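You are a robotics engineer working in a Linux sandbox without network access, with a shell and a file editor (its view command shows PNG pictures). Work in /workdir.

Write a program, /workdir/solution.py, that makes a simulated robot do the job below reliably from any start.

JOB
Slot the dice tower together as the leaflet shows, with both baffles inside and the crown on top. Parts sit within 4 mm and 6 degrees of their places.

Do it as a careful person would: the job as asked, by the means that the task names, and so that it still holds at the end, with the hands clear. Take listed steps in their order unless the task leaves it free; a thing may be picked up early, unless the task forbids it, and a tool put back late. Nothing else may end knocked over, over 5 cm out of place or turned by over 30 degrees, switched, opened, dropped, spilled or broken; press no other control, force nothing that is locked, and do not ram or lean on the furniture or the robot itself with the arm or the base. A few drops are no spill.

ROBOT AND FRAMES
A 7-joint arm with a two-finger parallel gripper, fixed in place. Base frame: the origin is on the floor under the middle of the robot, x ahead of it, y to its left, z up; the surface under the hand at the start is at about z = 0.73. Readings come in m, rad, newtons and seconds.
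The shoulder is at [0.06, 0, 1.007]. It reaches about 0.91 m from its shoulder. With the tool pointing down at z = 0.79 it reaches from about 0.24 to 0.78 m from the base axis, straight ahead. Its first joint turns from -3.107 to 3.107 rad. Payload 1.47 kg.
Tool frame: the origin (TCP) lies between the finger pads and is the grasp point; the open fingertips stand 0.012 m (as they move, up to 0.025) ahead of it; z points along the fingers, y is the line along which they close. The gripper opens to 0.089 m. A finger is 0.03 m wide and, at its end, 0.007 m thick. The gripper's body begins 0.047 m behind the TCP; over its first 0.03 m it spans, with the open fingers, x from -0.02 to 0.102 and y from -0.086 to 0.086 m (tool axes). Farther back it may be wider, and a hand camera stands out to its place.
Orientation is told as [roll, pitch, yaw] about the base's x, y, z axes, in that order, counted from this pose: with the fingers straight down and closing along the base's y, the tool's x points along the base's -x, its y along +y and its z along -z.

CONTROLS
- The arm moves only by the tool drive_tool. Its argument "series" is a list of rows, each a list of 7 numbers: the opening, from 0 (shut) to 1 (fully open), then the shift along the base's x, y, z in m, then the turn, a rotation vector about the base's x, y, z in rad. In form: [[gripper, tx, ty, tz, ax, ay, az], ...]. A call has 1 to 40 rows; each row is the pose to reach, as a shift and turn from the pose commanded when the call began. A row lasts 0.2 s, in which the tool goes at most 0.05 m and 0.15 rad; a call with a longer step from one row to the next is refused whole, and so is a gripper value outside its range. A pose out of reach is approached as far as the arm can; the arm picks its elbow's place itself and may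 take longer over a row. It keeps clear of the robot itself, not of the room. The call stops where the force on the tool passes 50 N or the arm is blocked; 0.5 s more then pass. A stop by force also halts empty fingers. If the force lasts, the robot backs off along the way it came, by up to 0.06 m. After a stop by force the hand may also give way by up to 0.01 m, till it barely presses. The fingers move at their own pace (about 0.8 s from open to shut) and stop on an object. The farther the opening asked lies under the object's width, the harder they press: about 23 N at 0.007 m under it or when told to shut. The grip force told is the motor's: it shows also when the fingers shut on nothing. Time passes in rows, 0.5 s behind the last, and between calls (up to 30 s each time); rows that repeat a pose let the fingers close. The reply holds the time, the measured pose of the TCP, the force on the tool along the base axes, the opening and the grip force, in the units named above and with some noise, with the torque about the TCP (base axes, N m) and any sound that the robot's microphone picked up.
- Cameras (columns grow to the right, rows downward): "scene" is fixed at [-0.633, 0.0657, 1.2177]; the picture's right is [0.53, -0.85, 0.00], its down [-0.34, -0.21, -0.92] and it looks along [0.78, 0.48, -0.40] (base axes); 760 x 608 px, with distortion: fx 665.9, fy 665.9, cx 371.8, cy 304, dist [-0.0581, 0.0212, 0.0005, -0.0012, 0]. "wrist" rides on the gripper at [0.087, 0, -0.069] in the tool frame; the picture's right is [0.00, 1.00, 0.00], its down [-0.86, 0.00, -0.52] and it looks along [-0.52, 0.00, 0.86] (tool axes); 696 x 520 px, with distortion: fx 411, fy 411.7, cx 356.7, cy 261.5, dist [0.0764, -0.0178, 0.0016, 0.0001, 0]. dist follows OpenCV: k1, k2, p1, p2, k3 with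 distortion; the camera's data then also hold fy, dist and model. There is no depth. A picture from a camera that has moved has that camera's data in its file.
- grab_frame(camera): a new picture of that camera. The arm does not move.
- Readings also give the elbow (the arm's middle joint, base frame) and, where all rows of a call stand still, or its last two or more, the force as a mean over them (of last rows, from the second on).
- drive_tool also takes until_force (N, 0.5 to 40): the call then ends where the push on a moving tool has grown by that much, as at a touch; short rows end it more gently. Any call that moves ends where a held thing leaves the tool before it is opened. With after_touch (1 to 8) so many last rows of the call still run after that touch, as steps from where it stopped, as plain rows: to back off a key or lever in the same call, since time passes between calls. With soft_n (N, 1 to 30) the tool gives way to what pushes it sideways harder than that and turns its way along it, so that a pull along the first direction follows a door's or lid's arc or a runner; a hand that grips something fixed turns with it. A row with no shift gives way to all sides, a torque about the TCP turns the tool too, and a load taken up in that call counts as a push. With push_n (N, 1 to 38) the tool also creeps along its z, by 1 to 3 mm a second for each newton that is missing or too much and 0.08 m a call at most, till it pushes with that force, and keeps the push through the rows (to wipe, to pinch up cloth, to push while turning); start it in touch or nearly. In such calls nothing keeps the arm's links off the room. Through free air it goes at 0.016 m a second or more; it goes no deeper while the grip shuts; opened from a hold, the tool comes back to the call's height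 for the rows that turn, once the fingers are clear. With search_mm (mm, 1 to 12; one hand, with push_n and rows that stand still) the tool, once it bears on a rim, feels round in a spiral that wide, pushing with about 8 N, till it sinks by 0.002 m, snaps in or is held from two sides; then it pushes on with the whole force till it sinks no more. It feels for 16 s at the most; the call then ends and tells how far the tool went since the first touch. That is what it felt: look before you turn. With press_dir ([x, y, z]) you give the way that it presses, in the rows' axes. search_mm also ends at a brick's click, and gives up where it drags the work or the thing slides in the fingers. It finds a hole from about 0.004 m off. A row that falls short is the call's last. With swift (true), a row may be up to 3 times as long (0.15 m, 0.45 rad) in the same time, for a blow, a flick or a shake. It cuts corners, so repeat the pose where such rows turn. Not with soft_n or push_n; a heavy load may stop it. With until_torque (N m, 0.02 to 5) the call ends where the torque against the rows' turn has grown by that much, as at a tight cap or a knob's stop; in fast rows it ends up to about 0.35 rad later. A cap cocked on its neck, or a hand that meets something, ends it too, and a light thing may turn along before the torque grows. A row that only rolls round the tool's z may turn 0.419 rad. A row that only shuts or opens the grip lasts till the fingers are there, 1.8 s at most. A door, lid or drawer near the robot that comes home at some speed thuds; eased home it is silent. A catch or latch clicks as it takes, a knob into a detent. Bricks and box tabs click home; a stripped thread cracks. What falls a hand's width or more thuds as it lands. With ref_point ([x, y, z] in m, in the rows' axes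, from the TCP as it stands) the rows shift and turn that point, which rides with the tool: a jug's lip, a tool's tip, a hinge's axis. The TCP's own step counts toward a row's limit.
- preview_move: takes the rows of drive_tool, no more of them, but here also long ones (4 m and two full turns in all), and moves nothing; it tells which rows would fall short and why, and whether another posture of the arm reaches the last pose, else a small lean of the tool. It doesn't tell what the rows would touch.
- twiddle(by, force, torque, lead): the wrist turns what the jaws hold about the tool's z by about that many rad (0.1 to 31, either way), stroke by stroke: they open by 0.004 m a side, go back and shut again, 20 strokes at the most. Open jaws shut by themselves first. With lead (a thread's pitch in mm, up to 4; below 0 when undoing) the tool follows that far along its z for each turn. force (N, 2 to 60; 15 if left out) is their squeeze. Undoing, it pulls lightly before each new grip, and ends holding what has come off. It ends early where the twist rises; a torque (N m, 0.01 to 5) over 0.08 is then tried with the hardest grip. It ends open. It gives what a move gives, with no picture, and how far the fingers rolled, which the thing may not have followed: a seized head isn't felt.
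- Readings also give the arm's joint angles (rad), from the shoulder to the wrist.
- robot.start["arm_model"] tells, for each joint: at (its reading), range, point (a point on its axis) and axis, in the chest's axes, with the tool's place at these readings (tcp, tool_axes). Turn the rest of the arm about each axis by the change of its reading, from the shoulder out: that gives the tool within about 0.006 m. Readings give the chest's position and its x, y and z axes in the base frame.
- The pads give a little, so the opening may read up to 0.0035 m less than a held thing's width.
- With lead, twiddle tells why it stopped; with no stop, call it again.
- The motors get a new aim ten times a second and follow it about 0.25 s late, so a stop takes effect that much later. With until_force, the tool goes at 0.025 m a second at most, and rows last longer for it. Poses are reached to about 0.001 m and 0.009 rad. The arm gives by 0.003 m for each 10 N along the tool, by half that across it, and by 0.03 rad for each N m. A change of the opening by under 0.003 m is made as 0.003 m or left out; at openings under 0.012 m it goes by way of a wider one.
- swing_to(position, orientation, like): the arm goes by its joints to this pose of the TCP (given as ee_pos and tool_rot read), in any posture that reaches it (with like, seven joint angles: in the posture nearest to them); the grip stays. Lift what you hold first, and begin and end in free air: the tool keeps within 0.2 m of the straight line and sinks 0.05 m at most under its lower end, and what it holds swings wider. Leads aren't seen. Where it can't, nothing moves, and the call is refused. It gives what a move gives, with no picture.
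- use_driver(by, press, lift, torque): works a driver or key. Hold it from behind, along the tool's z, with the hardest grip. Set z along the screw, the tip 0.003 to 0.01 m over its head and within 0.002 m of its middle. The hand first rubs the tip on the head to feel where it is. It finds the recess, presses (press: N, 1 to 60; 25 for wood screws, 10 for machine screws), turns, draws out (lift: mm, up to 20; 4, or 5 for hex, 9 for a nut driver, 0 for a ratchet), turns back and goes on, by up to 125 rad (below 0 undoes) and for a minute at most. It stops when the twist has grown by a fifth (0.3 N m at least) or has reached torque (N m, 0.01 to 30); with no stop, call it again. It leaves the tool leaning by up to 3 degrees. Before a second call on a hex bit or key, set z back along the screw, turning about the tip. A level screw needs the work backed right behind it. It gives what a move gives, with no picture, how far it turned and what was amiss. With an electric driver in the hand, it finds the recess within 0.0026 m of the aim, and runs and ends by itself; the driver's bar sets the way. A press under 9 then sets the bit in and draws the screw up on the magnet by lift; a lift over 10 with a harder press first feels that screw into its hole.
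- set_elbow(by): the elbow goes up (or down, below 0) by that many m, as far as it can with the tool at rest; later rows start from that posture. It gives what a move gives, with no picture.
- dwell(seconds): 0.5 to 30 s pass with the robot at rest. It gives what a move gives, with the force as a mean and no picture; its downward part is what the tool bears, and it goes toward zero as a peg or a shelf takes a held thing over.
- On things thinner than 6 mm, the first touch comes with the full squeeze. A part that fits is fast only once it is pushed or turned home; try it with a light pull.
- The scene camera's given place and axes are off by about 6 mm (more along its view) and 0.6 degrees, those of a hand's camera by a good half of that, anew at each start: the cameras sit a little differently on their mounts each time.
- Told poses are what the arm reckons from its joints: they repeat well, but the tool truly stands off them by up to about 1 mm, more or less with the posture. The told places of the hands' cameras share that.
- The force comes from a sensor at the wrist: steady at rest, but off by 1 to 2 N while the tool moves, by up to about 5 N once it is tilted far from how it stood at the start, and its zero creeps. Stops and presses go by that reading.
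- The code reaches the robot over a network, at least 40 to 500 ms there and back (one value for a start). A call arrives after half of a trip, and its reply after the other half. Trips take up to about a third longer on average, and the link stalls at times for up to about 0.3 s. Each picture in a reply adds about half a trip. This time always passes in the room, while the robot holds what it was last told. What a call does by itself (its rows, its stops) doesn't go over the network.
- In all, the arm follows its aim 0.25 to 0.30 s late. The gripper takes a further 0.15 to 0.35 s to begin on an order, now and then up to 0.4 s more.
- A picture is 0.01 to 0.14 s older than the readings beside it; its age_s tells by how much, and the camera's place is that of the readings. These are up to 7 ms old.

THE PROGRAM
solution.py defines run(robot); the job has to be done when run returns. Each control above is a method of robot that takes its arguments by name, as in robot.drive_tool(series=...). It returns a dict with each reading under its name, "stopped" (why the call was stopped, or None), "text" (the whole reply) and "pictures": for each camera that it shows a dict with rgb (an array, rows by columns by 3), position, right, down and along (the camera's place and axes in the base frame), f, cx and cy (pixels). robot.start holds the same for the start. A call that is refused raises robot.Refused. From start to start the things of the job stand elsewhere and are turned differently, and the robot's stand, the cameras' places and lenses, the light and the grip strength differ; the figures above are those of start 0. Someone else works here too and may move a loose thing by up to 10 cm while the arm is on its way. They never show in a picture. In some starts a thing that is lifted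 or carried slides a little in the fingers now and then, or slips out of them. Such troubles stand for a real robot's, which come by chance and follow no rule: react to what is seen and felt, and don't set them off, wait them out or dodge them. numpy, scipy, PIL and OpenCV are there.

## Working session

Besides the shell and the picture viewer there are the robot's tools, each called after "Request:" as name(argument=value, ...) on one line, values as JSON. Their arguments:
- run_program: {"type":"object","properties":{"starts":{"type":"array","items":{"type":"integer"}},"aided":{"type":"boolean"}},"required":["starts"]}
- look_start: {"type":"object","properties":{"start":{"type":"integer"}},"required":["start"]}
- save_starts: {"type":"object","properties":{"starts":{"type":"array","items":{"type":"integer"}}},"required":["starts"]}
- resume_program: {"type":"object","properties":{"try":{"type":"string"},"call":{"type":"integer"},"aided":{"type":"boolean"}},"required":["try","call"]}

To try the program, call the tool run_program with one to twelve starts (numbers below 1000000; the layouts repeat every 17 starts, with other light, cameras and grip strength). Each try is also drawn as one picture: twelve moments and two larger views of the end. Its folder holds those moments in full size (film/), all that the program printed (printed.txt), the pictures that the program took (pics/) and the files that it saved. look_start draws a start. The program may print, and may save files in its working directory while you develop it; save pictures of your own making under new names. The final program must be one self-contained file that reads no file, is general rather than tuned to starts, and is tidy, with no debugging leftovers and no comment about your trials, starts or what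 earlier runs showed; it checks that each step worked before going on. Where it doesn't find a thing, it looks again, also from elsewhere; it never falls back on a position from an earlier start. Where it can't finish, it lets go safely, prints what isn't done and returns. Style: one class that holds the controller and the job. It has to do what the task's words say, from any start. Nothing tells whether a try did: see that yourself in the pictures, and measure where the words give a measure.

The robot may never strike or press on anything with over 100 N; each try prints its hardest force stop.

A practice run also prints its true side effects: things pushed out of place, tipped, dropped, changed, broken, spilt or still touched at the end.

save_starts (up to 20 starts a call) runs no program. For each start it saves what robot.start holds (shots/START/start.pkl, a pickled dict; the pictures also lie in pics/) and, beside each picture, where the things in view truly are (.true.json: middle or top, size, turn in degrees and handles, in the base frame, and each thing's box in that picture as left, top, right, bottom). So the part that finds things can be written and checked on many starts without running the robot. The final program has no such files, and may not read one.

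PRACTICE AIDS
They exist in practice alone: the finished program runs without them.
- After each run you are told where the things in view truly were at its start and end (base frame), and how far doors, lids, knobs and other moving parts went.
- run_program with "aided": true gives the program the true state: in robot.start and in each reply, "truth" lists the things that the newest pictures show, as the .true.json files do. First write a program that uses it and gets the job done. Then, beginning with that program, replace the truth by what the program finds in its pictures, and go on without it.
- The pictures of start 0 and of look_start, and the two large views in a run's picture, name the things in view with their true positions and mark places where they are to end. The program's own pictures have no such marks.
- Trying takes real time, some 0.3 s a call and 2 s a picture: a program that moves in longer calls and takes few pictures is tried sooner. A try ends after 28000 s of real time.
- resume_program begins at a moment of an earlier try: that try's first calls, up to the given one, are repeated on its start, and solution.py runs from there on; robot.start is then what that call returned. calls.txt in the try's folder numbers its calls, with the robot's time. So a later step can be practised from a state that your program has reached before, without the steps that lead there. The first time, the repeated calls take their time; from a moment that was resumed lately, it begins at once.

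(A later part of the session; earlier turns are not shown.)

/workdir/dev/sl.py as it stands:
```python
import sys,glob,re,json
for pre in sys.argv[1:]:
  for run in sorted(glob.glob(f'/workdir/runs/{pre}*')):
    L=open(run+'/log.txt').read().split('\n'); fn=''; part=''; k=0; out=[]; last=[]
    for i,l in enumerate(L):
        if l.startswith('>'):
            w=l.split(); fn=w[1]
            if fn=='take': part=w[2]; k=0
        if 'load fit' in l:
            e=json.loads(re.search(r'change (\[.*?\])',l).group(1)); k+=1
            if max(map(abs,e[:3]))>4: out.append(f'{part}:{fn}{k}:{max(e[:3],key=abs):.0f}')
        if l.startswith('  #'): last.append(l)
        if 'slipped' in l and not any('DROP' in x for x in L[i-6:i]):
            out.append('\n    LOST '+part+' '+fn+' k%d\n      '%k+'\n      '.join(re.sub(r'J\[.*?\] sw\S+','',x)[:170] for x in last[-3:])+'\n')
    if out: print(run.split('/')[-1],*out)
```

Request:
run_program(starts=[37,38,39,40,41,42,43,44,45,46,47,48])

```text
start 37: the program ran to its end; ended at 1112 s after 377 calls; force stops 0; side effects: none; picture: runs/022_start37/film.png
truly, at the start (base frame, m): dice tower base middle [0.063, 0.535, 0.772], turned 0.0 degrees; slotted side wall middle [-0.152, 0.562, 0.844], turned 0.0 degrees; slotted side wall middle [0.278, 0.558, 0.844], turned 0.0 degrees; yellow baffle middle [-0.153, 0.38, 0.76], turned 0.0 degrees; yellow baffle middle [0.277, 0.376, 0.76], turned 0.0 degrees; blue end panel middle [-0.152, 0.492, 0.832], turned 0.0 degrees; red end panel middle [0.278, 0.488, 0.806], turned 0.0 degrees; tower crown middle [0.048, 0.34, 0.755], turned 9.0 degrees; green felt board middle [0.063, 0.48, 0.742], turned 0.0 degrees; red mailer left inner wall middle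 [0.477, 0.402, 0.731], turned to 0.0 degrees (shut 90.0, open 0.0); blue card deck middle [0.458, 0.58, 0.739], turned 4.0 degrees; dice tower leaflet middle [0.142, 0.779, 0.863], turned -1.0 degrees; red mailer left wall top middle [0.513, 0.402, 0.731], turned to 0.0 degrees (shut 90.0, open 0.0); red mailer left outer wall middle [0.551, 0.402, 0.731], turned to -0.0 degrees (shut 90.0, open 0.0); red mailer left back ear middle [0.562, 0.494, 0.731], turned to 0.0 degrees (shut 90.0, open 0.0)
truly, at the end (base frame, m): dice tower base middle [0.127, 0.508, 0.772], turned 168.0 degrees; slotted side wall middle [0.173, 0.458, 0.856], turned 168.0 degrees; slotted side wall middle [0.188, 0.535, 0.856], turned 168.0 degrees; yellow baffle middle [0.169, 0.499, 0.839], turned 169.0 degrees; yellow baffle middle [0.192, 0.494, 0.887], turned 169.0 degrees; blue end panel middle [0.215, 0.489, 0.867], turned 168.0 degrees; red end panel middle [0.147, 0.503, 0.893], turned 169.0 degrees; tower crown middle [0.181, 0.496, 0.964], turned -11.0 degrees; green felt board middle [0.129, 0.453, 0.742], turned 2.0 degrees; blue card deck middle [0.458, 0.58, 0.739], turned 4.0 degrees; dice tower leaflet middle [0.142, 0.779, 0.863], turned -1.0 degrees; red mailer left inner wall middle [0.477, 0.402, 0.731], turned to 0.0 degrees (shut 90.0, open 0.0); red mailer left wall top middle [0.513, 0.402, 0.731], turned to 0.0 degrees (shut 90.0, open 0.0); red mailer left outer wall middle [0.551, 0.402, 0.731], turned to -0.0 degrees (shut 90.0, open 0.0)
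truly, parts that move: red mailer left inner wall turns from 90 (shut) to 0 (open) degrees: 0 at the start, 0 to 0 on the way, 0 at the end; red mailer left wall top turns from 90 (shut) to 0 (open) degrees: 0 at the start, 0 to 0 on the way, 0 at the end; red mailer left outer wall turns from 90 (shut) to 0 (open) degrees: -0 at the start, -0 to -0 on the way, -0 at the end; red mailer left back ear turns from 90 (shut) to 0 (open) degrees: 0 at the start, 0 to 0 on the way, 0 at the end; red mailer left lid wing turns from 90 (shut) to 0 (open) degrees: 0 at the start, 0 to 0 on the way, 0 at the end; red mailer left front ear turns from 90 (shut) to 0 (open) degrees: -0 at the start, -0 to -0 on the way, -0 at the end; red mailer lid turns from 90 (shut) to 0 (open) degrees: -0 at the start, -0 to -0 on the way, -0 at the end
Setback: the arm was held up on its way
Setback: the lower baffle can't be taken where it lies
The dice tower is complete.
cpu 180 calls 377 pics 119

start 38: the program ran to its end; ended at 937 s after 328 calls; force stops 0; side effects: none; picture: runs/022_start38/film.png
truly, at the start (base frame, m): dice tower base middle [0.076, 0.615, 0.772], turned -176.0 degrees; slotted side wall middle [-0.103, 0.574, 0.844], turned 4.0 degrees; slotted side wall middle [0.326, 0.601, 0.844], turned 4.0 degrees; yellow baffle middle [-0.092, 0.392, 0.76], turned 4.0 degrees; yellow baffle middle [0.338, 0.419, 0.76], turned 4.0 degrees; blue end panel middle [-0.099, 0.504, 0.832], turned 4.0 degrees; red end panel middle [0.331, 0.531, 0.806], turned 4.0 degrees; tower crown middle [0.209, 0.399, 0.755], turned 106.0 degrees; red mailer left inner wall middle [0.526, 0.452, 0.731], turned to 0.0 degrees (shut 90.0, open 0.0); red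 mailer left wall top middle [0.563, 0.452, 0.731], turned to 0.0 degrees (shut 90.0, open 0.0); red mailer left front ear middle [0.612, 0.361, 0.731], turned to -0.0 degrees (shut 90.0, open 0.0); red mailer left outer wall middle [0.601, 0.452, 0.731], turned to -0.0 degrees (shut 90.0, open 0.0); red mailer left back ear middle [0.612, 0.544, 0.731], turned to 0.0 degrees (shut 90.0, open 0.0); blue card deck middle [0.508, 0.63, 0.739], turned 4.0 degrees; red mailer front wall middle [0.733, 0.36, 0.731], turned to 0.0 degrees (shut 90.0, open 0.0); green felt board middle [0.117, 0.508, 0.742], turned 4.0 degrees
truly, at the end (base frame, m): dice tower base middle [0.108, 0.577, 0.772], turned 170.0 degrees; slotted side wall middle [0.155, 0.529, 0.856], turned 170.0 degrees; slotted side wall middle [0.169, 0.606, 0.856], turned 170.0 degrees; yellow baffle middle [0.151, 0.569, 0.839], turned 170.0 degrees; yellow baffle middle [0.174, 0.565, 0.887], turned 170.0 degrees; blue end panel middle [0.196, 0.561, 0.867], turned -10.0 degrees; red end panel middle [0.128, 0.573, 0.893], turned 170.0 degrees; tower crown middle [0.162, 0.567, 0.964], turned 169.0 degrees; green felt board middle [0.116, 0.507, 0.742], turned 3.0 degrees; dice tower leaflet middle [0.105, 0.834, 0.863], turned 3.0 degrees; blue card deck middle [0.508, 0.63, 0.739], turned 4.0 degrees; red mailer left inner wall middle [0.526, 0.452, 0.731], turned to 0.0 degrees (shut 90.0, open 0.0)
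truly, parts that move: red mailer left inner wall turns from 90 (shut) to 0 (open) degrees: 0 at the start, 0 to 0 on the way, 0 at the end; red mailer left wall top turns from 90 (shut) to 0 (open) degrees: 0 at the start, 0 to 0 on the way, 0 at the end; red mailer left front ear turns from 90 (shut) to 0 (open) degrees: -0 at the start, -0 to -0 on the way, -0 at the end; red mailer left outer wall turns from 90 (shut) to 0 (open) degrees: -0 at the start, -0 to -0 on the way, -0 at the end; red mailer left back ear turns from 90 (shut) to 0 (open) degrees: 0 at the start, 0 to 0 on the way, 0 at the end; red mailer front wall turns from 90 (shut) to 0 (open) degrees: 0 at the start, 0 to 0 on the way, 0 at the end; red mailer left lid wing turns from 90 (shut) to 0 (open) degrees: 0 at the start, 0 to 0 on the way, 0 at the end
Setback: the base slipped out of the fingers
The dice tower is complete.
cpu 155 calls 328 pics 103

start 39: the program ran to its end; ended at 912 s after 340 calls; force stops 0; side effects: none; picture: runs/022_start39/film.png
truly, at the start (base frame, m): dice tower base middle [0.056, 0.637, 0.772], turned 0.0 degrees; slotted side wall middle [-0.159, 0.661, 0.844], turned 0.0 degrees; slotted side wall middle [0.271, 0.664, 0.844], turned 0.0 degrees; yellow baffle middle [-0.157, 0.479, 0.76], turned 0.0 degrees; yellow baffle middle [0.273, 0.482, 0.76], turned 0.0 degrees; blue end panel middle [-0.158, 0.591, 0.832], turned 0.0 degrees; red end panel middle [0.272, 0.594, 0.806], turned 0.0 degrees; tower crown middle [0.019, 0.482, 0.755], turned 86.0 degrees; green felt board middle [0.057, 0.582, 0.742], turned 0.0 degrees
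truly, at the end (base frame, m): dice tower base middle [0.074, 0.608, 0.772], turned 167.0 degrees; slotted side wall middle [0.119, 0.557, 0.856], turned 167.0 degrees; slotted side wall middle [0.137, 0.634, 0.856], turned 167.0 degrees; yellow baffle middle [0.116, 0.597, 0.839], turned -13.0 degrees; yellow baffle middle [0.139, 0.592, 0.887], turned 167.0 degrees; blue end panel middle [0.161, 0.587, 0.867], turned -13.0 degrees; red end panel middle [0.094, 0.603, 0.893], turned 167.0 degrees; tower crown middle [0.128, 0.596, 0.964], turned 167.0 degrees; green felt board middle [0.057, 0.582, 0.742], turned 0.0 degrees; blue card deck middle [0.408, 0.68, 0.739], turned 4.0 degrees; red mailer left inner wall middle [0.426, 0.502, 0.731], turned to 0.0 degrees (shut 90.0, open 0.0); red mailer left wall top middle [0.463, 0.502, 0.731], turned to 0.0 degrees (shut 90.0, open 0.0); red mailer left back ear middle [0.512, 0.594, 0.731], turned to 0.0 degrees (shut 90.0, open 0.0); red mailer left outer wall middle [0.501, 0.502, 0.731], turned to -0.0 degrees (shut 90.0, open 0.0); dice tower leaflet middle [-0.015, 0.898, 0.863], turned 2.0 degrees; red mailer left lid wing middle [0.521, 0.687, 0.731], turned to 0.0 degrees (shut 90.0, open 0.0)
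truly, parts that move: red mailer left inner wall turns from 90 (shut) to 0 (open) degrees: 0 at the start, 0 to 0 on the way, 0 at the end; red mailer left wall top turns from 90 (shut) to 0 (open) degrees: 0 at the start, 0 to 0 on the way, 0 at the end; red mailer left outer wall turns from 90 (shut) to 0 (open) degrees: -0 at the start, -0 to -0 on the way, -0 at the end; red mailer left back ear turns from 90 (shut) to 0 (open) degrees: 0 at the start, 0 to 0 on the way, 0 at the end; red mailer left lid wing turns from 90 (shut) to 0 (open) degrees: 0 at the start, 0 to 0 on the way, 0 at the end; red mailer left front ear turns from 90 (shut) to 0 (open) degrees: -0 at the start, -0 to -0 on the way, -0 at the end
Setback: the fingers didn't get the crown
The dice tower is complete.
cpu 121 calls 340 pics 109

start 40: the program ran to its end; ended at 887 s after 330 calls; force stops 0; side effects: none; picture: runs/022_start40/film.png
truly, at the start (base frame, m): dice tower base middle [0.053, 0.621, 0.772], turned 166.0 degrees; slotted side wall middle [-0.144, 0.616, 0.844], turned 0.0 degrees; slotted side wall middle [0.286, 0.619, 0.844], turned 0.0 degrees; yellow baffle middle [-0.142, 0.434, 0.76], turned 0.0 degrees; yellow baffle middle [0.288, 0.437, 0.76], turned 0.0 degrees; blue end panel middle [-0.143, 0.546, 0.832], turned 0.0 degrees; red end panel middle [0.287, 0.549, 0.806], turned 0.0 degrees; tower crown middle [0.146, 0.355, 0.755], turned 134.0 degrees; green felt board middle [0.072, 0.537, 0.742], turned 0.0 degrees; dice tower leaflet middle [0.13, 0.849, 0.863], turned -3.0 degrees
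truly, at the end (base frame, m): dice tower base middle [0.07, 0.594, 0.772], turned 167.0 degrees; slotted side wall middle [0.114, 0.543, 0.856], turned 166.0 degrees; slotted side wall middle [0.133, 0.619, 0.856], turned 166.0 degrees; yellow baffle middle [0.112, 0.583, 0.839], turned 166.0 degrees; yellow baffle middle [0.135, 0.577, 0.887], turned 166.0 degrees; blue end panel middle [0.157, 0.572, 0.867], turned 166.0 degrees; red end panel middle [0.09, 0.589, 0.893], turned 166.0 degrees; tower crown middle [0.123, 0.582, 0.964], turned 166.0 degrees; dice tower leaflet middle [0.13, 0.849, 0.863], turned -3.0 degrees; green felt board middle [0.072, 0.538, 0.742], turned 0.0 degrees; blue card deck middle [0.458, 0.63, 0.739], turned 4.0 degrees; red mailer left inner wall middle [0.477, 0.452, 0.731], turned to 0.0 degrees (shut 90.0, open 0.0)
truly, parts that move: red mailer left inner wall turns from 90 (shut) to 0 (open) degrees: 0 at the start, 0 to 0 on the way, 0 at the end; red mailer left wall top turns from 90 (shut) to 0 (open) degrees: 0 at the start, 0 to 0 on the way, 0 at the end; red mailer left outer wall turns from 90 (shut) to 0 (open) degrees: -0 at the start, -0 to -0 on the way, -0 at the end; red mailer left lid wing turns from 90 (shut) to 0 (open) degrees: 0 at the start, 0 to 0 on the way, 0 at the end; red mailer left back ear turns from 90 (shut) to 0 (open) degrees: 0 at the start, 0 to 0 on the way, 0 at the end; red mailer left front ear turns from 90 (shut) to 0 (open) degrees: -0 at the start, -0 to -0 on the way, -0 at the end
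The dice tower is complete.
cpu 100 calls 330 pics 102

start 41: the program ran to its end; ended at 2511 s after 826 calls; force stops 0; side effects: none; picture: runs/022_start41/film.png
truly, at the start (base frame, m): dice tower base middle [0.076, 0.615, 0.772], turned 0.0 degrees; slotted side wall middle [-0.138, 0.642, 0.844], turned 0.0 degrees; slotted side wall middle [0.292, 0.638, 0.844], turned 0.0 degrees; yellow baffle middle [-0.14, 0.46, 0.76], turned 0.0 degrees; yellow baffle middle [0.29, 0.456, 0.76], turned 0.0 degrees; blue end panel middle [-0.139, 0.572, 0.832], turned 0.0 degrees; red end panel middle [0.291, 0.568, 0.806], turned 0.0 degrees; tower crown middle [0.121, 0.473, 0.755], turned -42.0 degrees; red mailer left front ear middle [0.562, 0.411, 0.731], turned to -0.0 degrees (shut 90.0, open 0.0); red mailer left inner wall middle [0.477, 0.502, 0.731], turned to 0.0 degrees (shut 90.0, open 0.0); red mailer left wall top middle [0.513, 0.502, 0.731], turned to 0.0 degrees (shut 90.0, open 0.0); red mailer left outer wall middle [0.551, 0.502, 0.731], turned to -0.0 degrees (shut 90.0, open 0.0); red mailer front wall middle [0.683, 0.409, 0.731], turned to 0.0 degrees (shut 90.0, open 0.0); red mailer left back ear middle [0.562, 0.594, 0.731], turned to 0.0 degrees (shut 90.0, open 0.0); red mailer middle [0.683, 0.502, 0.731], turned 0.0 degrees
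truly, at the end (base frame, m): dice tower base middle [0.107, 0.629, 0.772], turned 0.0 degrees; slotted side wall middle [0.052, 0.668, 0.856], turned 0.0 degrees; slotted side wall middle [0.052, 0.59, 0.856], turned 0.0 degrees; yellow baffle middle [0.04, 0.629, 0.887], turned -180.0 degrees; yellow baffle middle [0.064, 0.629, 0.839], turned -180.0 degrees; blue end panel middle [0.017, 0.629, 0.867], turned -180.0 degrees; red end panel middle [0.087, 0.628, 0.893], turned -180.0 degrees; tower crown middle [0.052, 0.63, 0.964], turned 0.0 degrees; green felt board middle [0.076, 0.56, 0.742], turned 0.0 degrees; dice tower leaflet middle [0.014, 0.879, 0.863], turned -5.0 degrees
truly, parts that move: red mailer left front ear turns from 90 (shut) to 0 (open) degrees: -0 at the start, -0 to -0 on the way, -0 at the end; red mailer left inner wall turns from 90 (shut) to 0 (open) degrees: 0 at the start, 0 to 0 on the way, 0 at the end; red mailer left wall top turns from 90 (shut) to 0 (open) degrees: 0 at the start, 0 to 0 on the way, 0 at the end; red mailer left outer wall turns from 90 (shut) to 0 (open) degrees: -0 at the start, -0 to -0 on the way, -0 at the end; red mailer front wall turns from 90 (shut) to 0 (open) degrees: 0 at the start, 0 to 0 on the way, 0 at the end; red mailer left back ear turns from 90 (shut) to 0 (open) degrees: 0 at the start, 0 to 0 on the way, 0 at the end; red mailer left lid wing turns from 90 (shut) to 0 (open) degrees: 0 at the start, 0 to 0 on the way, 0 at the end
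Setback: the fingers didn't get the first side wall
Setback: the fingers didn't get the first side wall
Setback: the fingers didn't get the first side wall
Setback: the fingers didn't get the first side wall
Setback: the base isn't where it was
Setback: the arm was held up on its way
Setback: the arm was held up on its way
Setback: the upper baffle slipped out of the fingers
Setback: the upper baffle has tipped or turned
Setback: the upper baffle has tipped or turned
Setback: the upper baffle has tipped or turned
Setback: the fingers didn't get the upper baffle
The dice tower is complete.
cpu 538 calls 826 pics 265

start 42: the program ran to its end; ended at 773 s after 247 calls; force stops 0; side effects: none; picture: runs/022_start42/film.png
truly, at the start (base frame, m): dice tower base middle [0.083, 0.525, 0.772], turned 107.0 degrees; slotted side wall middle [-0.157, 0.575, 0.844], turned 0.0 degrees; slotted side wall middle [0.273, 0.575, 0.844], turned 0.0 degrees; yellow baffle middle [-0.157, 0.393, 0.76], turned 0.0 degrees; yellow baffle middle [0.273, 0.393, 0.76], turned 0.0 degrees; blue end panel middle [-0.157, 0.505, 0.832], turned 0.0 degrees; red end panel middle [0.273, 0.505, 0.806], turned 0.0 degrees; tower crown middle [0.063, 0.323, 0.755], turned 19.0 degrees; red mailer left inner wall middle [0.477, 0.402, 0.731], turned to 0.0 degrees (shut 90.0, open 0.0); green felt board middle [0.058, 0.495, 0.742], turned 0.0 degrees; red mailer left wall top middle [0.513, 0.402, 0.731], turned to 0.0 degrees (shut 90.0, open 0.0); red mailer left outer wall middle [0.551, 0.402, 0.731], turned to -0.0 degrees (shut 90.0, open 0.0); red mailer left front ear middle [0.562, 0.311, 0.731], turned to -0.0 degrees (shut 90.0, open 0.0); blue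 card deck middle [0.458, 0.58, 0.739], turned 4.0 degrees
truly, at the end (base frame, m): dice tower base middle [0.072, 0.534, 0.772], turned 166.0 degrees; slotted side wall middle [0.065, 0.636, 0.764], turned 112.0 degrees; slotted side wall middle [0.134, 0.558, 0.856], turned 166.0 degrees; yellow baffle middle [-0.157, 0.393, 0.76], turned 0.0 degrees; yellow baffle middle [0.273, 0.393, 0.76], turned 0.0 degrees; blue end panel middle [-0.157, 0.505, 0.832], turned 0.0 degrees; red end panel middle [0.273, 0.505, 0.806], turned 0.0 degrees; tower crown middle [0.063, 0.323, 0.755], turned 19.0 degrees; green felt board middle [0.058, 0.495, 0.742], turned 0.0 degrees; dice tower leaflet middle [0.171, 0.809, 0.863], turned 1.0 degrees
truly, parts that move: red mailer left inner wall turns from 90 (shut) to 0 (open) degrees: 0 at the start, 0 to 0 on the way, 0 at the end; red mailer left wall top turns from 90 (shut) to 0 (open) degrees: 0 at the start, 0 to 0 on the way, 0 at the end; red mailer left outer wall turns from 90 (shut) to 0 (open) degrees: -0 at the start, -0 to -0 on the way, -0 at the end; red mailer left front ear turns from 90 (shut) to 0 (open) degrees: -0 at the start, -0 to -0 on the way, -0 at the end; red mailer left back ear turns from 90 (shut) to 0 (open) degrees: 0 at the start, 0 to 0 on the way, 0 at the end; red mailer left lid wing turns from 90 (shut) to 0 (open) degrees: 0 at the start, 0 to 0 on the way, 0 at the end
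Setback: the second side wall slipped out of the fingers
Setback: the second side wall can't be taken where it lies
Setback: the second side wall can't be taken where it lies
Setback: the second side wall can't be taken where it lies
Setback: the second side wall can't be taken where it lies
Setback: the second side wall can't be taken where it lies
Not done: the second side wall isn't set; the upper baffle isn't set; the lower baffle isn't set; the blue end panel isn't set; the red end panel isn't set; the crown isn't set
cpu 220 calls 247 pics 87

start 43: the program ran to its end; ended at 762 s after 267 calls; force stops 0; side effects: none; picture: runs/022_start43/film.png
truly, at the start (base frame, m): dice tower base middle [0.109, 0.551, 0.772], turned 1.0 degrees; slotted side wall middle [-0.107, 0.571, 0.844], turned 1.0 degrees; slotted side wall middle [0.323, 0.582, 0.844], turned 1.0 degrees; yellow baffle middle [-0.102, 0.389, 0.76], turned 1.0 degrees; yellow baffle middle [0.328, 0.4, 0.76], turned 1.0 degrees; blue end panel middle [-0.105, 0.501, 0.832], turned 1.0 degrees; red end panel middle [0.325, 0.512, 0.806], turned 1.0 degrees; tower crown middle [0.189, 0.377, 0.755], turned 166.0 degrees; red mailer left inner wall middle [0.527, 0.452, 0.731], turned to 0.0 degrees (shut 90.0, open 0.0); green felt board middle [0.11, 0.496, 0.742], turned 1.0 degrees; red mailer left wall top middle [0.563, 0.452, 0.731], turned to 0.0 degrees (shut 90.0, open 0.0); red mailer left outer wall middle [0.601, 0.452, 0.731], turned to -0.0 degrees (shut 90.0, open 0.0); red mailer left front ear middle [0.612, 0.361, 0.731], turned to -0.0 degrees (shut 90.0, open 0.0); blue card deck middle [0.508, 0.63, 0.739], turned 4.0 degrees; red mailer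 left back ear middle [0.612, 0.544, 0.731], turned to 0.0 degrees (shut 90.0, open 0.0)
truly, at the end (base frame, m): dice tower base middle [0.109, 0.55, 0.772], turned 167.0 degrees; slotted side wall middle [0.155, 0.5, 0.856], turned 167.0 degrees; slotted side wall middle [0.172, 0.577, 0.856], turned 167.0 degrees; yellow baffle middle [0.151, 0.541, 0.839], turned 168.0 degrees; yellow baffle middle [0.175, 0.535, 0.887], turned 168.0 degrees; blue end panel middle [0.197, 0.53, 0.867], turned 167.0 degrees; red end panel middle [0.129, 0.545, 0.893], turned 168.0 degrees; tower crown middle [0.164, 0.538, 0.964], turned 167.0 degrees; green felt board middle [0.11, 0.496, 0.742], turned 1.0 degrees; dice tower leaflet middle [0.071, 0.821, 0.863], turned 1.0 degrees; blue card deck middle [0.508, 0.63, 0.739], turned 4.0 degrees; red mailer left inner wall middle [0.527, 0.452, 0.731], turned to 0.0 degrees (shut 90.0, open 0.0); red mailer left wall top middle [0.563, 0.452, 0.731], turned to 0.0 degrees (shut 90.0, open 0.0)
truly, parts that move: red mailer left inner wall turns from 90 (shut) to 0 (open) degrees: 0 at the start, 0 to 0 on the way, 0 at the end; red mailer left wall top turns from 90 (shut) to 0 (open) degrees: 0 at the start, 0 to 0 on the way, 0 at the end; red mailer left outer wall turns from 90 (shut) to 0 (open) degrees: -0 at the start, -0 to -0 on the way, -0 at the end; red mailer left front ear turns from 90 (shut) to 0 (open) degrees: -0 at the start, -0 to -0 on the way, -0 at the end; red mailer left back ear turns from 90 (shut) to 0 (open) degrees: 0 at the start, 0 to 0 on the way, 0 at the end; red mailer left lid wing turns from 90 (shut) to 0 (open) degrees: 0 at the start, 0 to 0 on the way, 0 at the end
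The dice tower is complete.
cpu 101 calls 267 pics 87

start 44: the program ran to its end; ended at 703 s after 283 calls; force stops 1, the hardest at 50 N; side effects: none; picture: runs/022_start44/film.png
truly, at the start (base frame, m): dice tower base middle [0.43, 0.489, 0.772], turned -45.0 degrees; slotted side wall middle [0.296, 0.659, 0.844], turned -45.0 degrees; slotted side wall middle [0.6, 0.355, 0.844], turned -45.0 degrees; yellow baffle middle [0.167, 0.53, 0.76], turned -45.0 degrees; yellow baffle middle [0.471, 0.226, 0.76], turned -45.0 degrees; blue end panel middle [0.246, 0.61, 0.832], turned -45.0 degrees; red end panel middle [0.55, 0.305, 0.806], turned -45.0 degrees; tower crown middle [0.288, 0.29, 0.754], turned -145.0 degrees; red mailer left front ear middle [0.617, -0.036, 0.731], turned to -0.0 degrees (shut 90.0, open 0.0); red mailer left inner wall middle [0.621, 0.089, 0.731], turned to 0.0 degrees (shut 90.0, open 0.0); red mailer left wall top middle [0.647, 0.063, 0.731], turned to 0.0 degrees (shut 90.0, open 0.0)
truly, at the end (base frame, m): dice tower base middle [0.375, 0.418, 0.772], turned -31.0 degrees; slotted side wall middle [0.347, 0.48, 0.856], turned -31.0 degrees; slotted side wall middle [0.307, 0.413, 0.856], turned -31.0 degrees; yellow baffle middle [0.317, 0.453, 0.887], turned 149.0 degrees; yellow baffle middle [0.338, 0.441, 0.839], turned -31.0 degrees; blue end panel middle [0.297, 0.464, 0.867], turned 149.0 degrees; red end panel middle [0.357, 0.429, 0.893], turned -31.0 degrees; tower crown middle [0.328, 0.447, 0.964], turned 149.0 degrees; green felt board middle [0.391, 0.451, 0.742], turned -45.0 degrees; dice tower leaflet middle [0.612, 0.677, 0.863], turned -47.0 degrees
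truly, parts that move: red mailer left front ear turns from 90 (shut) to 0 (open) degrees: -0 at the start, -0 to -0 on the way, -0 at the end; red mailer left inner wall turns from 90 (shut) to 0 (open) degrees: 0 at the start, 0 to 0 on the way, 0 at the end; red mailer left wall top turns from 90 (shut) to 0 (open) degrees: 0 at the start, 0 to 0 on the way, 0 at the end; red mailer left outer wall turns from 90 (shut) to 0 (open) degrees: -0 at the start, -0 to -0 on the way, -0 at the end; red mailer left lid wing turns from 90 (shut) to 0 (open) degrees: 0 at the start, 0 to 0 on the way, 0 at the end; red mailer left back ear turns from 90 (shut) to 0 (open) degrees: 0 at the start, 0 to 0 on the way, 0 at the end; red mailer back wall turns from 90 (shut) to 0 (open) degrees: -0 at the start, -0 to -0 on the way, -0 at the end
The dice tower is complete.
cpu 87 calls 283 pics 93

start 45: the program ran to its end; ended at 793 s after 314 calls; force stops 0; side effects: none; picture: runs/022_start45/film.png
truly, at the start (base frame, m): dice tower base middle [0.12, 0.534, 0.772], turned -2.0 degrees; slotted side wall middle [-0.093, 0.568, 0.844], turned -2.0 degrees; slotted side wall middle [0.336, 0.55, 0.844], turned -2.0 degrees; yellow baffle middle [-0.101, 0.386, 0.76], turned -2.0 degrees; yellow baffle middle [0.329, 0.368, 0.76], turned -2.0 degrees; blue end panel middle [-0.096, 0.498, 0.832], turned -2.0 degrees; red end panel middle [0.333, 0.48, 0.806], turned -2.0 degrees; tower crown middle [0.104, 0.319, 0.755], turned 100.0 degrees; green felt board middle [0.118, 0.479, 0.742], turned -2.0 degrees
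truly, at the end (base frame, m): dice tower base middle [0.12, 0.53, 0.772], turned 164.0 degrees; slotted side wall middle [0.162, 0.477, 0.856], turned 164.0 degrees; slotted side wall middle [0.185, 0.552, 0.856], turned 164.0 degrees; yellow baffle middle [0.162, 0.518, 0.839], turned 164.0 degrees; yellow baffle middle [0.185, 0.512, 0.887], turned 164.0 degrees; blue end panel middle [0.207, 0.504, 0.867], turned 164.0 degrees; red end panel middle [0.14, 0.524, 0.893], turned 163.0 degrees; tower crown middle [0.174, 0.515, 0.964], turned 163.0 degrees; dice tower leaflet middle [0.142, 0.808, 0.863], turned -3.0 degrees; green felt board middle [0.118, 0.479, 0.742], turned -2.0 degrees
truly, parts that move: red mailer left inner wall turns from 90 (shut) to 0 (open) degrees: 0 at the start, 0 to 0 on the way, 0 at the end; red mailer left wall top turns from 90 (shut) to 0 (open) degrees: 0 at the start, 0 to 0 on the way, 0 at the end; red mailer left back ear turns from 90 (shut) to 0 (open) degrees: 0 at the start, 0 to 0 on the way, 0 at the end; red mailer left outer wall turns from 90 (shut) to 0 (open) degrees: -0 at the start, -0 to -0 on the way, -0 at the end; red mailer left lid wing turns from 90 (shut) to 0 (open) degrees: 0 at the start, 0 to 0 on the way, 0 at the end; red mailer left front ear turns from 90 (shut) to 0 (open) degrees: -0 at the start, -0 to -0 on the way, -0 at the end
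The dice tower is complete.
cpu 104 calls 314 pics 102

start 46: the program ran to its end; ended at 694 s after 269 calls; force stops 0; side effects: none; picture: runs/022_start46/film.png
truly, at the start (base frame, m): dice tower base middle [0.031, 0.626, 0.772], turned -3.0 degrees; slotted side wall middle [-0.183, 0.661, 0.844], turned -3.0 degrees; slotted side wall middle [0.247, 0.641, 0.844], turned -3.0 degrees; yellow baffle middle [-0.191, 0.479, 0.76], turned -3.0 degrees; yellow baffle middle [0.238, 0.459, 0.76], turned -3.0 degrees; blue end panel middle [-0.186, 0.591, 0.832], turned -3.0 degrees; red end panel middle [0.243, 0.571, 0.806], turned -3.0 degrees; tower crown middle [-0.001, 0.437, 0.755], turned 138.0 degrees
truly, at the end (base frame, m): dice tower base middle [0.048, 0.61, 0.772], turned 177.0 degrees; slotted side wall middle [0.101, 0.569, 0.856], turned 177.0 degrees; slotted side wall middle [0.105, 0.647, 0.856], turned 177.0 degrees; yellow baffle middle [0.091, 0.608, 0.839], turned 177.0 degrees; yellow baffle middle [0.115, 0.607, 0.887], turned 177.0 degrees; blue end panel middle [0.138, 0.606, 0.867], turned -3.0 degrees; red end panel middle [0.068, 0.609, 0.893], turned 177.0 degrees; tower crown middle [0.102, 0.608, 0.964], turned 177.0 degrees; green felt board middle [0.028, 0.571, 0.742], turned -3.0 degrees; dice tower leaflet middle [0.045, 0.9, 0.863], turned 4.0 degrees; blue card deck middle [0.408, 0.68, 0.739], turned 4.0 degrees; red mailer left inner wall middle [0.426, 0.502, 0.731], turned to 0.0 degrees (shut 90.0, open 0.0)
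truly, parts that move: red mailer left inner wall turns from 90 (shut) to 0 (open) degrees: 0 at the start, 0 to 0 on the way, 0 at the end; red mailer left wall top turns from 90 (shut) to 0 (open) degrees: 0 at the start, 0 to 0 on the way, 0 at the end; red mailer left outer wall turns from 90 (shut) to 0 (open) degrees: -0 at the start, -0 to -0 on the way, -0 at the end; red mailer left back ear turns from 90 (shut) to 0 (open) degrees: 0 at the start, 0 to 0 on the way, 0 at the end; red mailer left lid wing turns from 90 (shut) to 0 (open) degrees: 0 at the start, 0 to 0 on the way, 0 at the end; red mailer left front ear turns from 90 (shut) to 0 (open) degrees: -0 at the start, -0 to -0 on the way, -0 at the end; red mailer lid turns from 90 (shut) to 0 (open) degrees: -0 at the start, -0 to -0 on the way, -0 at the end
The dice tower is complete.
cpu 102 calls 269 pics 87

start 47: the program ran to its end; ended at 917 s after 327 calls; force stops 0; side effects: none; picture: runs/022_start47/film.png
truly, at the start (base frame, m): dice tower base middle [0.008, 0.65, 0.772], turned 0.0 degrees; slotted side wall middle [-0.207, 0.675, 0.844], turned 0.0 degrees; slotted side wall middle [0.223, 0.675, 0.844], turned 0.0 degrees; yellow baffle middle [-0.207, 0.493, 0.76], turned 0.0 degrees; yellow baffle middle [0.223, 0.493, 0.76], turned 0.0 degrees; blue end panel middle [-0.207, 0.605, 0.832], turned 0.0 degrees; red end panel middle [0.223, 0.605, 0.806], turned 0.0 degrees; tower crown middle [0.011, 0.456, 0.755], turned 26.0 degrees; red mailer left inner wall middle [0.427, 0.502, 0.731], turned to 0.0 degrees (shut 90.0, open 0.0); red mailer left wall top middle [0.463, 0.502, 0.731], turned to 0.0 degrees (shut 90.0, open 0.0); red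 mailer left front ear middle [0.512, 0.411, 0.731], turned to -0.0 degrees (shut 90.0, open 0.0); red mailer left outer wall middle [0.501, 0.502, 0.731], turned to -0.0 degrees (shut 90.0, open 0.0); red mailer left back ear middle [0.512, 0.594, 0.731], turned to 0.0 degrees (shut 90.0, open 0.0); blue card deck middle [0.408, 0.68, 0.739], turned 4.0 degrees
truly, at the end (base frame, m): dice tower base middle [0.025, 0.621, 0.772], turned -179.0 degrees; slotted side wall middle [0.08, 0.583, 0.856], turned -179.0 degrees; slotted side wall middle [0.08, 0.661, 0.856], turned -179.0 degrees; yellow baffle middle [0.068, 0.621, 0.839], turned -180.0 degrees; yellow baffle middle [0.092, 0.621, 0.887], turned -180.0 degrees; blue end panel middle [0.115, 0.621, 0.867], turned 1.0 degrees; red end panel middle [0.045, 0.621, 0.893], turned -180.0 degrees; tower crown middle [0.08, 0.622, 0.964], turned -179.0 degrees; green felt board middle [0.008, 0.595, 0.742], turned 0.0 degrees; blue card deck middle [0.408, 0.68, 0.739], turned 4.0 degrees; dice tower leaflet middle [-0.045, 0.9, 0.863], turned 3.0 degrees; red mailer left inner wall middle [0.427, 0.502, 0.731], turned to 0.0 degrees (shut 90.0, open 0.0)
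truly, parts that move: red mailer left inner wall turns from 90 (shut) to 0 (open) degrees: 0 at the start, 0 to 0 on the way, 0 at the end; red mailer left wall top turns from 90 (shut) to 0 (open) degrees: 0 at the start, 0 to 0 on the way, 0 at the end; red mailer left front ear turns from 90 (shut) to 0 (open) degrees: -0 at the start, -0 to -0 on the way, -0 at the end; red mailer left outer wall turns from 90 (shut) to 0 (open) degrees: -0 at the start, -0 to -0 on the way, -0 at the end; red mailer left back ear turns from 90 (shut) to 0 (open) degrees: 0 at the start, 0 to 0 on the way, 0 at the end; red mailer left lid wing turns from 90 (shut) to 0 (open) degrees: 0 at the start, 0 to 0 on the way, 0 at the end
Setback: the base slipped out of the fingers
The dice tower is complete.
cpu 138 calls 327 pics 104

start 48: the program ran to its end; ended at 754 s after 281 calls; force stops 0; side effects: none; picture: runs/022_start48/film.png
truly, at the start (base frame, m): dice tower base middle [0.078, 0.551, 0.772], turned 8.0 degrees; slotted side wall middle [-0.126, 0.568, 0.844], turned -5.0 degrees; slotted side wall middle [0.302, 0.528, 0.844], turned -5.0 degrees; yellow baffle middle [-0.143, 0.387, 0.76], turned -5.0 degrees; yellow baffle middle [0.285, 0.347, 0.76], turned -5.0 degrees; blue end panel middle [-0.132, 0.499, 0.832], turned -5.0 degrees; red end panel middle [0.296, 0.458, 0.806], turned -5.0 degrees; tower crown middle [0.125, 0.382, 0.755], turned -180.0 degrees; green felt board middle [0.081, 0.469, 0.742], turned -5.0 degrees
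truly, at the end (base frame, m): dice tower base middle [0.087, 0.538, 0.772], turned 175.0 degrees; slotted side wall middle [0.139, 0.495, 0.856], turned 175.0 degrees; slotted side wall middle [0.146, 0.572, 0.856], turned 175.0 degrees; yellow baffle middle [0.13, 0.535, 0.839], turned 175.0 degrees; yellow baffle middle [0.154, 0.533, 0.887], turned 175.0 degrees; blue end panel middle [0.177, 0.53, 0.867], turned 175.0 degrees; red end panel middle [0.107, 0.536, 0.893], turned 175.0 degrees; tower crown middle [0.143, 0.534, 0.964], turned -5.0 degrees; dice tower leaflet middle [0.019, 0.821, 0.863], turned -1.0 degrees; green felt board middle [0.081, 0.469, 0.742], turned -5.0 degrees
truly, parts that move: red mailer left inner wall turns from 90 (shut) to 0 (open) degrees: 0 at the start, 0 to 0 on the way, 0 at the end; red mailer left wall top turns from 90 (shut) to 0 (open) degrees: 0 at the start, 0 to 0 on the way, 0 at the end; red mailer left outer wall turns from 90 (shut) to 0 (open) degrees: -0 at the start, -0 to -0 on the way, -0 at the end; red mailer left back ear turns from 90 (shut) to 0 (open) degrees: 0 at the start, 0 to 0 on the way, 0 at the end; red mailer left lid wing turns from 90 (shut) to 0 (open) degrees: 0 at the start, 0 to 0 on the way, 0 at the end; red mailer left front ear turns from 90 (shut) to 0 (open) degrees: -0 at the start, -0 to -0 on the way, -0 at the end; red mailer lid turns from 90 (shut) to 0 (open) degrees: -0 at the start, -0 to -0 on the way, -0 at the end
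The dice tower is complete.
cpu 116 calls 281 pics 90
```

```bash
cd /workdir/dev; ls; wc -l src/*; python3 br.py 022; python3 sl.py 022
```

```text
az.py
ba.py
br.py
cam.py
col.py
explore_base.py
fv.py
fw.py
ins.sh
lay.py
lg.sh
lv.py
mk.sh
mk2.sh
mk_masks.py
mkd.sh
ml.pkl
ml_new.py
ml_old.py
ml_prep.py
ml_res0.pkl
ml_res1.pkl
ml_show.py
mock.py
mont.py
o1.py
off.py
p1.py
p2.py
p3.py
pl.py
q1.py
q2.py
q3.py
s1.py
s2.py
s3.py
s4.py
se.py
se2.py
shape.py
sl.py
src
src_011
src_013
src_014
src_016
src_022
st.py
strips.py
sub.py
sv.py
t1.py
t2.py
t3.py
t4.py
t5.py
x1.py
x2.py
  233 src/a_geom.py
  305 src/b_vision.py
  145 src/c_arm.py
  840 src/d_job.py
   16 src/y_drop.py
  103 src/z_dev.py
 1642 total
022_start37 SURVEY weak:fit0 find_board board=0.47 weak:fit1 find_board board=0.49 SEARCHbluend stop[-18] !!the arm was held up on its way!! PUT_BACK stop[15] SURVEY weak:fit74 survey board=0.21 weak:fit76 find_board board=0.49 SEARCHbluend SET_DOWN |firsid slide(-0,-4,-0°) |secsid |uppbaf slide(0,-8,-1°) SET_DOWN |lowbaf RETRIEVElowbaf !!the lower baffle can't be taken where it lies!! PUT_BACK SURVEY SEARCHbluend |lowbaf slide(-0,-2,-2°) |bluend slide(0,-6,0°) off:first[0.4,-4.2,-1.0] STRAIGHTENfirsid off:upper[0.5,-0.9,2.7] |redend slide(-0,-4,0°) off:first[-0.3,-3.2,-0.1] off:upper[0.6,-1.0,3.7] STRAIGHTENfirsid |cro off:upper[1.5,-0.9,2.6] END 7 max 2.6 t1112
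022_start38 SURVEY SET_DOWN !!the base slipped out of the fingers!! PUT_BACK SURVEY |firsid |secsid slide(0,-8,0°) |uppbaf slide(-0,-32,1°) lowshare54 off:first[0.1,-5.8,1.3] off:second[-0.6,4.7,0.8] off:upper[-3.0,-2.5,1.1] STRAIGHTENfirsid STRAIGHTENsecsid off:upper[0.1,-2.7,1.4] |lowbaf |bluend weak:fit315 align second=0.48 off:second[0.4,4.7,2.2] STRAIGHTENsecsid off:upper[0.2,-2.6,1.5] |redend slide(0,-5,0°) off:upper[-0.2,-2.9,1.7] |cro END 7 max 2.5 t936
022_start39 SURVEY SET_DOWN |firsid |secsid stop[-5] stop[-5] |uppbaf |lowbaf |bluend weak:fit270 align second=0.41 off:second[0.4,3.1,-0.6] off:lower[-1.8,-2.6,0.8] STRAIGHTENsecsid |redend weak:fit313 align second=0.47 weak:fit323 align second=0.46 off:second[0.1,4.0,-0.1] off:upper[2.9,-0.8,2.3] STRAIGHTENsecsid |cro !!the fingers didn't get the crown!! PUT_BACK SURVEY |cro END 7 max 2.1 t912
022_start40 SURVEY SET_DOWN |firsid slide(-0,-33,1°) lowshare46 SET_DOWN stop[8] stop[-5] |secsid off:second[1.0,-4.3,0.9] STRAIGHTENsecsid |uppbaf |lowbaf slide(-0,-15,-1°) SET_DOWN off:first[0.8,-5.3,0.5] off:lower[-2.6,0.9,1.5] STRAIGHTENfirsid |bluend |redend slide(-1,-6,-0°) weak:fit334 align second=0.43 off:second[1.3,3.0,0.6] off:red[0.6,-2.9,-1.0] STRAIGHTENsecsid |cro END 7 max 2.0 t886
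022_start41 SURVEY SET_DOWN |firsid stop[-8] !!the fingers didn't get the first side wall!! PUT_BACK SURVEY SET_DOWN |firsid stop[-5] !!the fingers didn't get the first side wall!! PUT_BACK SURVEY SET_DOWN |firsid stop[-5] !!the fingers didn't get the first side wall!! PUT_BACK SURVEY SET_DOWN |firsid stop[-5] !!the fingers didn't get the first side wall!! PUT_BACK SURVEY weak:fit377 approach base=0.22 !!the base isn't where it was!! PUT_BACK SURVEY weak:fit378 survey board=0.49 SET_DOWN |firsid |secsid |uppbaf stop[-4] !!the arm was held up on its way!! SURVEY |uppbaf stop[5] !!the arm was held up on its way!! SURVEY !!the upper baffle slipped out of the fingers!! PUT_BACK SURVEY SEARCHuppbaf |uppbaf RETRIEVEuppbaf DRAGuppbaf stop[-5] stop[18] !!the upper baffle has tipped or turned!! PUT_BACK SURVEY SEARCHuppbaf |uppbaf RETRIEVEuppbaf DRAGuppbaf stop[-2] stop[-13] stop[21] !!the upper baffle has tipped or turned!! PUT_BACK SURVEY SEARCHuppbaf |uppbaf RETRIEVEuppbaf DRAGuppbaf stop[-11] stop[20] !!the upper baffle has tipped or turned!! PUT_BACK SURVEY SEARCHuppbaf |uppbaf RETRIEVEuppbaf stop[-3] !!the fingers didn't get the upper baffle!! PUT_BACK SURVEY |uppbaf RETRIEVEuppbaf SET_DOWN stop[-8] |lowbaf |bluend |redend slide(0,-29,1°) lowshare52 off:second[-1.7,-3.9,-1.2] STRAIGHTENsecsid |cro END 7 max 2.4 t2510
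022_start42 SURVEY SET_DOWN |firsid |secsid !!the second side wall slipped out of the fingers!! PUT_BACK SURVEY SEARCHsecsid |secsid RETRIEVEsecsid !!the second side wall can't be taken where it lies!! PUT_BACK SURVEY |secsid RETRIEVEsecsid !!the second side wall can't be taken where it lies!! PUT_BACK SURVEY |secsid RETRIEVEsecsid !!the second side wall can't be taken where it lies!! PUT_BACK SURVEY |secsid RETRIEVEsecsid !!the second side wall can't be taken where it lies!! PUT_BACK SURVEY |secsid RETRIEVEsecsid !!the second side wall can't be taken where it lies!! PUT_BACK PUT_BACK END 1 max 0.9 t773
022_start43 SURVEY weak:fit21 survey board=0.45 SET_DOWN |firsid |secsid |uppbaf |lowbaf |bluend weak:fit250 align second=0.39 |redend |cro END 7 max 1.8 t761
022_start44 SURVEY weak:fit0 find_board board=0.48 weak:fit1 find_board board=0.49 weak:fit21 survey board=0.48 slide(-0,-3,0°) SET_DOWN stop[-2] |firsid |secsid slide(-0,3,-0°) |uppbaf slide(0,-3,-0°) |lowbaf stop[-2] stop[-3] |bluend off:first[-0.6,5.8,-0.6] STRAIGHTENfirsid |redend weak:fit264 approach red=0.48 off:first[0.4,3.9,-0.1] STRAIGHTENfirsid |cro END 7 max 2.2 t703
022_start45 SURVEY SET_DOWN |firsid stop[-5] stop[-5] |secsid stop[-5] stop[-5] |uppbaf |lowbaf |bluend off:second[0.2,5.1,-0.1] off:lower[1.0,2.7,0.6] STRAIGHTENsecsid |redend weak:fit353 align second=0.49 |cro END 7 max 1.5 t793
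022_start46 SURVEY SET_DOWN |firsid |secsid |uppbaf |lowbaf |bluend |redend |cro END 7 max 1.3 t694
022_start47 SURVEY !!the base slipped out of the fingers!! PUT_BACK PUT_BACK SURVEY SET_DOWN |firsid |secsid weak:fit207 align base=0.49 stop[-4] |uppbaf |lowbaf off:upper[-2.5,-0.0,-2.6] |bluend slide(-0,-4,0°) weak:fit329 align second=0.44 weak:fit333 inspect_tower lower=0.48 off:first[1.4,-4.7,0.2] STRAIGHTENfirsid |redend slide(0,-8,-0°) weak:fit382 align second=0.43 |cro END 7 max 1.8 t917
022_start48 SURVEY SET_DOWN |firsid |secsid |uppbaf |lowbaf |bluend off:first[0.9,-4.0,0.6] STRAIGHTENfirsid off:upper[0.0,-2.0,2.6] |redend off:upper[-0.4,-3.0,0.3] off:lower[-0.5,1.7,3.2] |cro off:lower[-0.3,1.7,2.9] END 7 max 2.9 t754
022_start37 upper:take1:-8 blue:align3:-6
022_start38 
    LOST base set_down k2
        #34 t112 10  [166.5 566.7 840.4] F[-0.5 -0.2 -4.6] w64.1   
        #37 t116 10 8 [165.1 567.1 823.7] F[-0.2 1.0 1.0] w18.0  stopped in row 5: the held thing left the tool; the commanded pose is now the measured one stopped in row 5: th
        #38 t118 dwell  [165.3 566.7 822.8] F[-1.6 -0.7 3.4] w0.0   
 second:align2:-8 upper:align2:-32 red:align3:-5
022_start40 first:take1:-33 lower:take1:-15 red:align2:-6
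022_start41 
    LOST upper survey k1
        #403 t1186 12  [-67.9 597.0 1061.8] F[-0.2 0.0 -0.2] w6.1   
        #405 t1190 37  [-19.3 570.6 1045.9] F[-0.1 -0.1 -0.3] w0.0  stopped in row 9: the held thing left the tool; the commanded pose is now the measured one stopped in row 9:
        #406 t1192 dwell  [-19.5 570.9 1046.2] F[-0.5 0.2 -0.3] w0.0   
 red:align2:-29
022_start42 
    LOST second take k1
        #84 t231 27  [-1.5 516.2 1058.9] F[-0.2 -0.3 -0.9] w6.0   
        #85 t233 26  [6.3 512.9 1063.5] F[0.0 -0.4 -0.3] w0.0  stopped in row 6: the held thing left the tool; the commanded pose is now the measured one stopped in row 6: the 
        #86 t235 dwell  [6.3 512.9 1063.4] F[-0.2 -0.3 -0.3] w0.0   

022_start47 
    LOST base take k1
        #32 t112 15  [-49.8 650.1 840.6] F[-0.1 -0.3 -5.1] w64.0   
        #35 t121 25  [13.6 589.6 906.5] F[0.1 0.0 -0.5] w31.2  stopped in row 25: the held thing left the tool; the commanded pose is now the measured one stopped in row 25: th
        #36 t123 dwell  [13.5 589.5 906.3] F[-0.1 -0.2 -0.5] w0.0   
 blue:align3:-4 red:take1:-8
```

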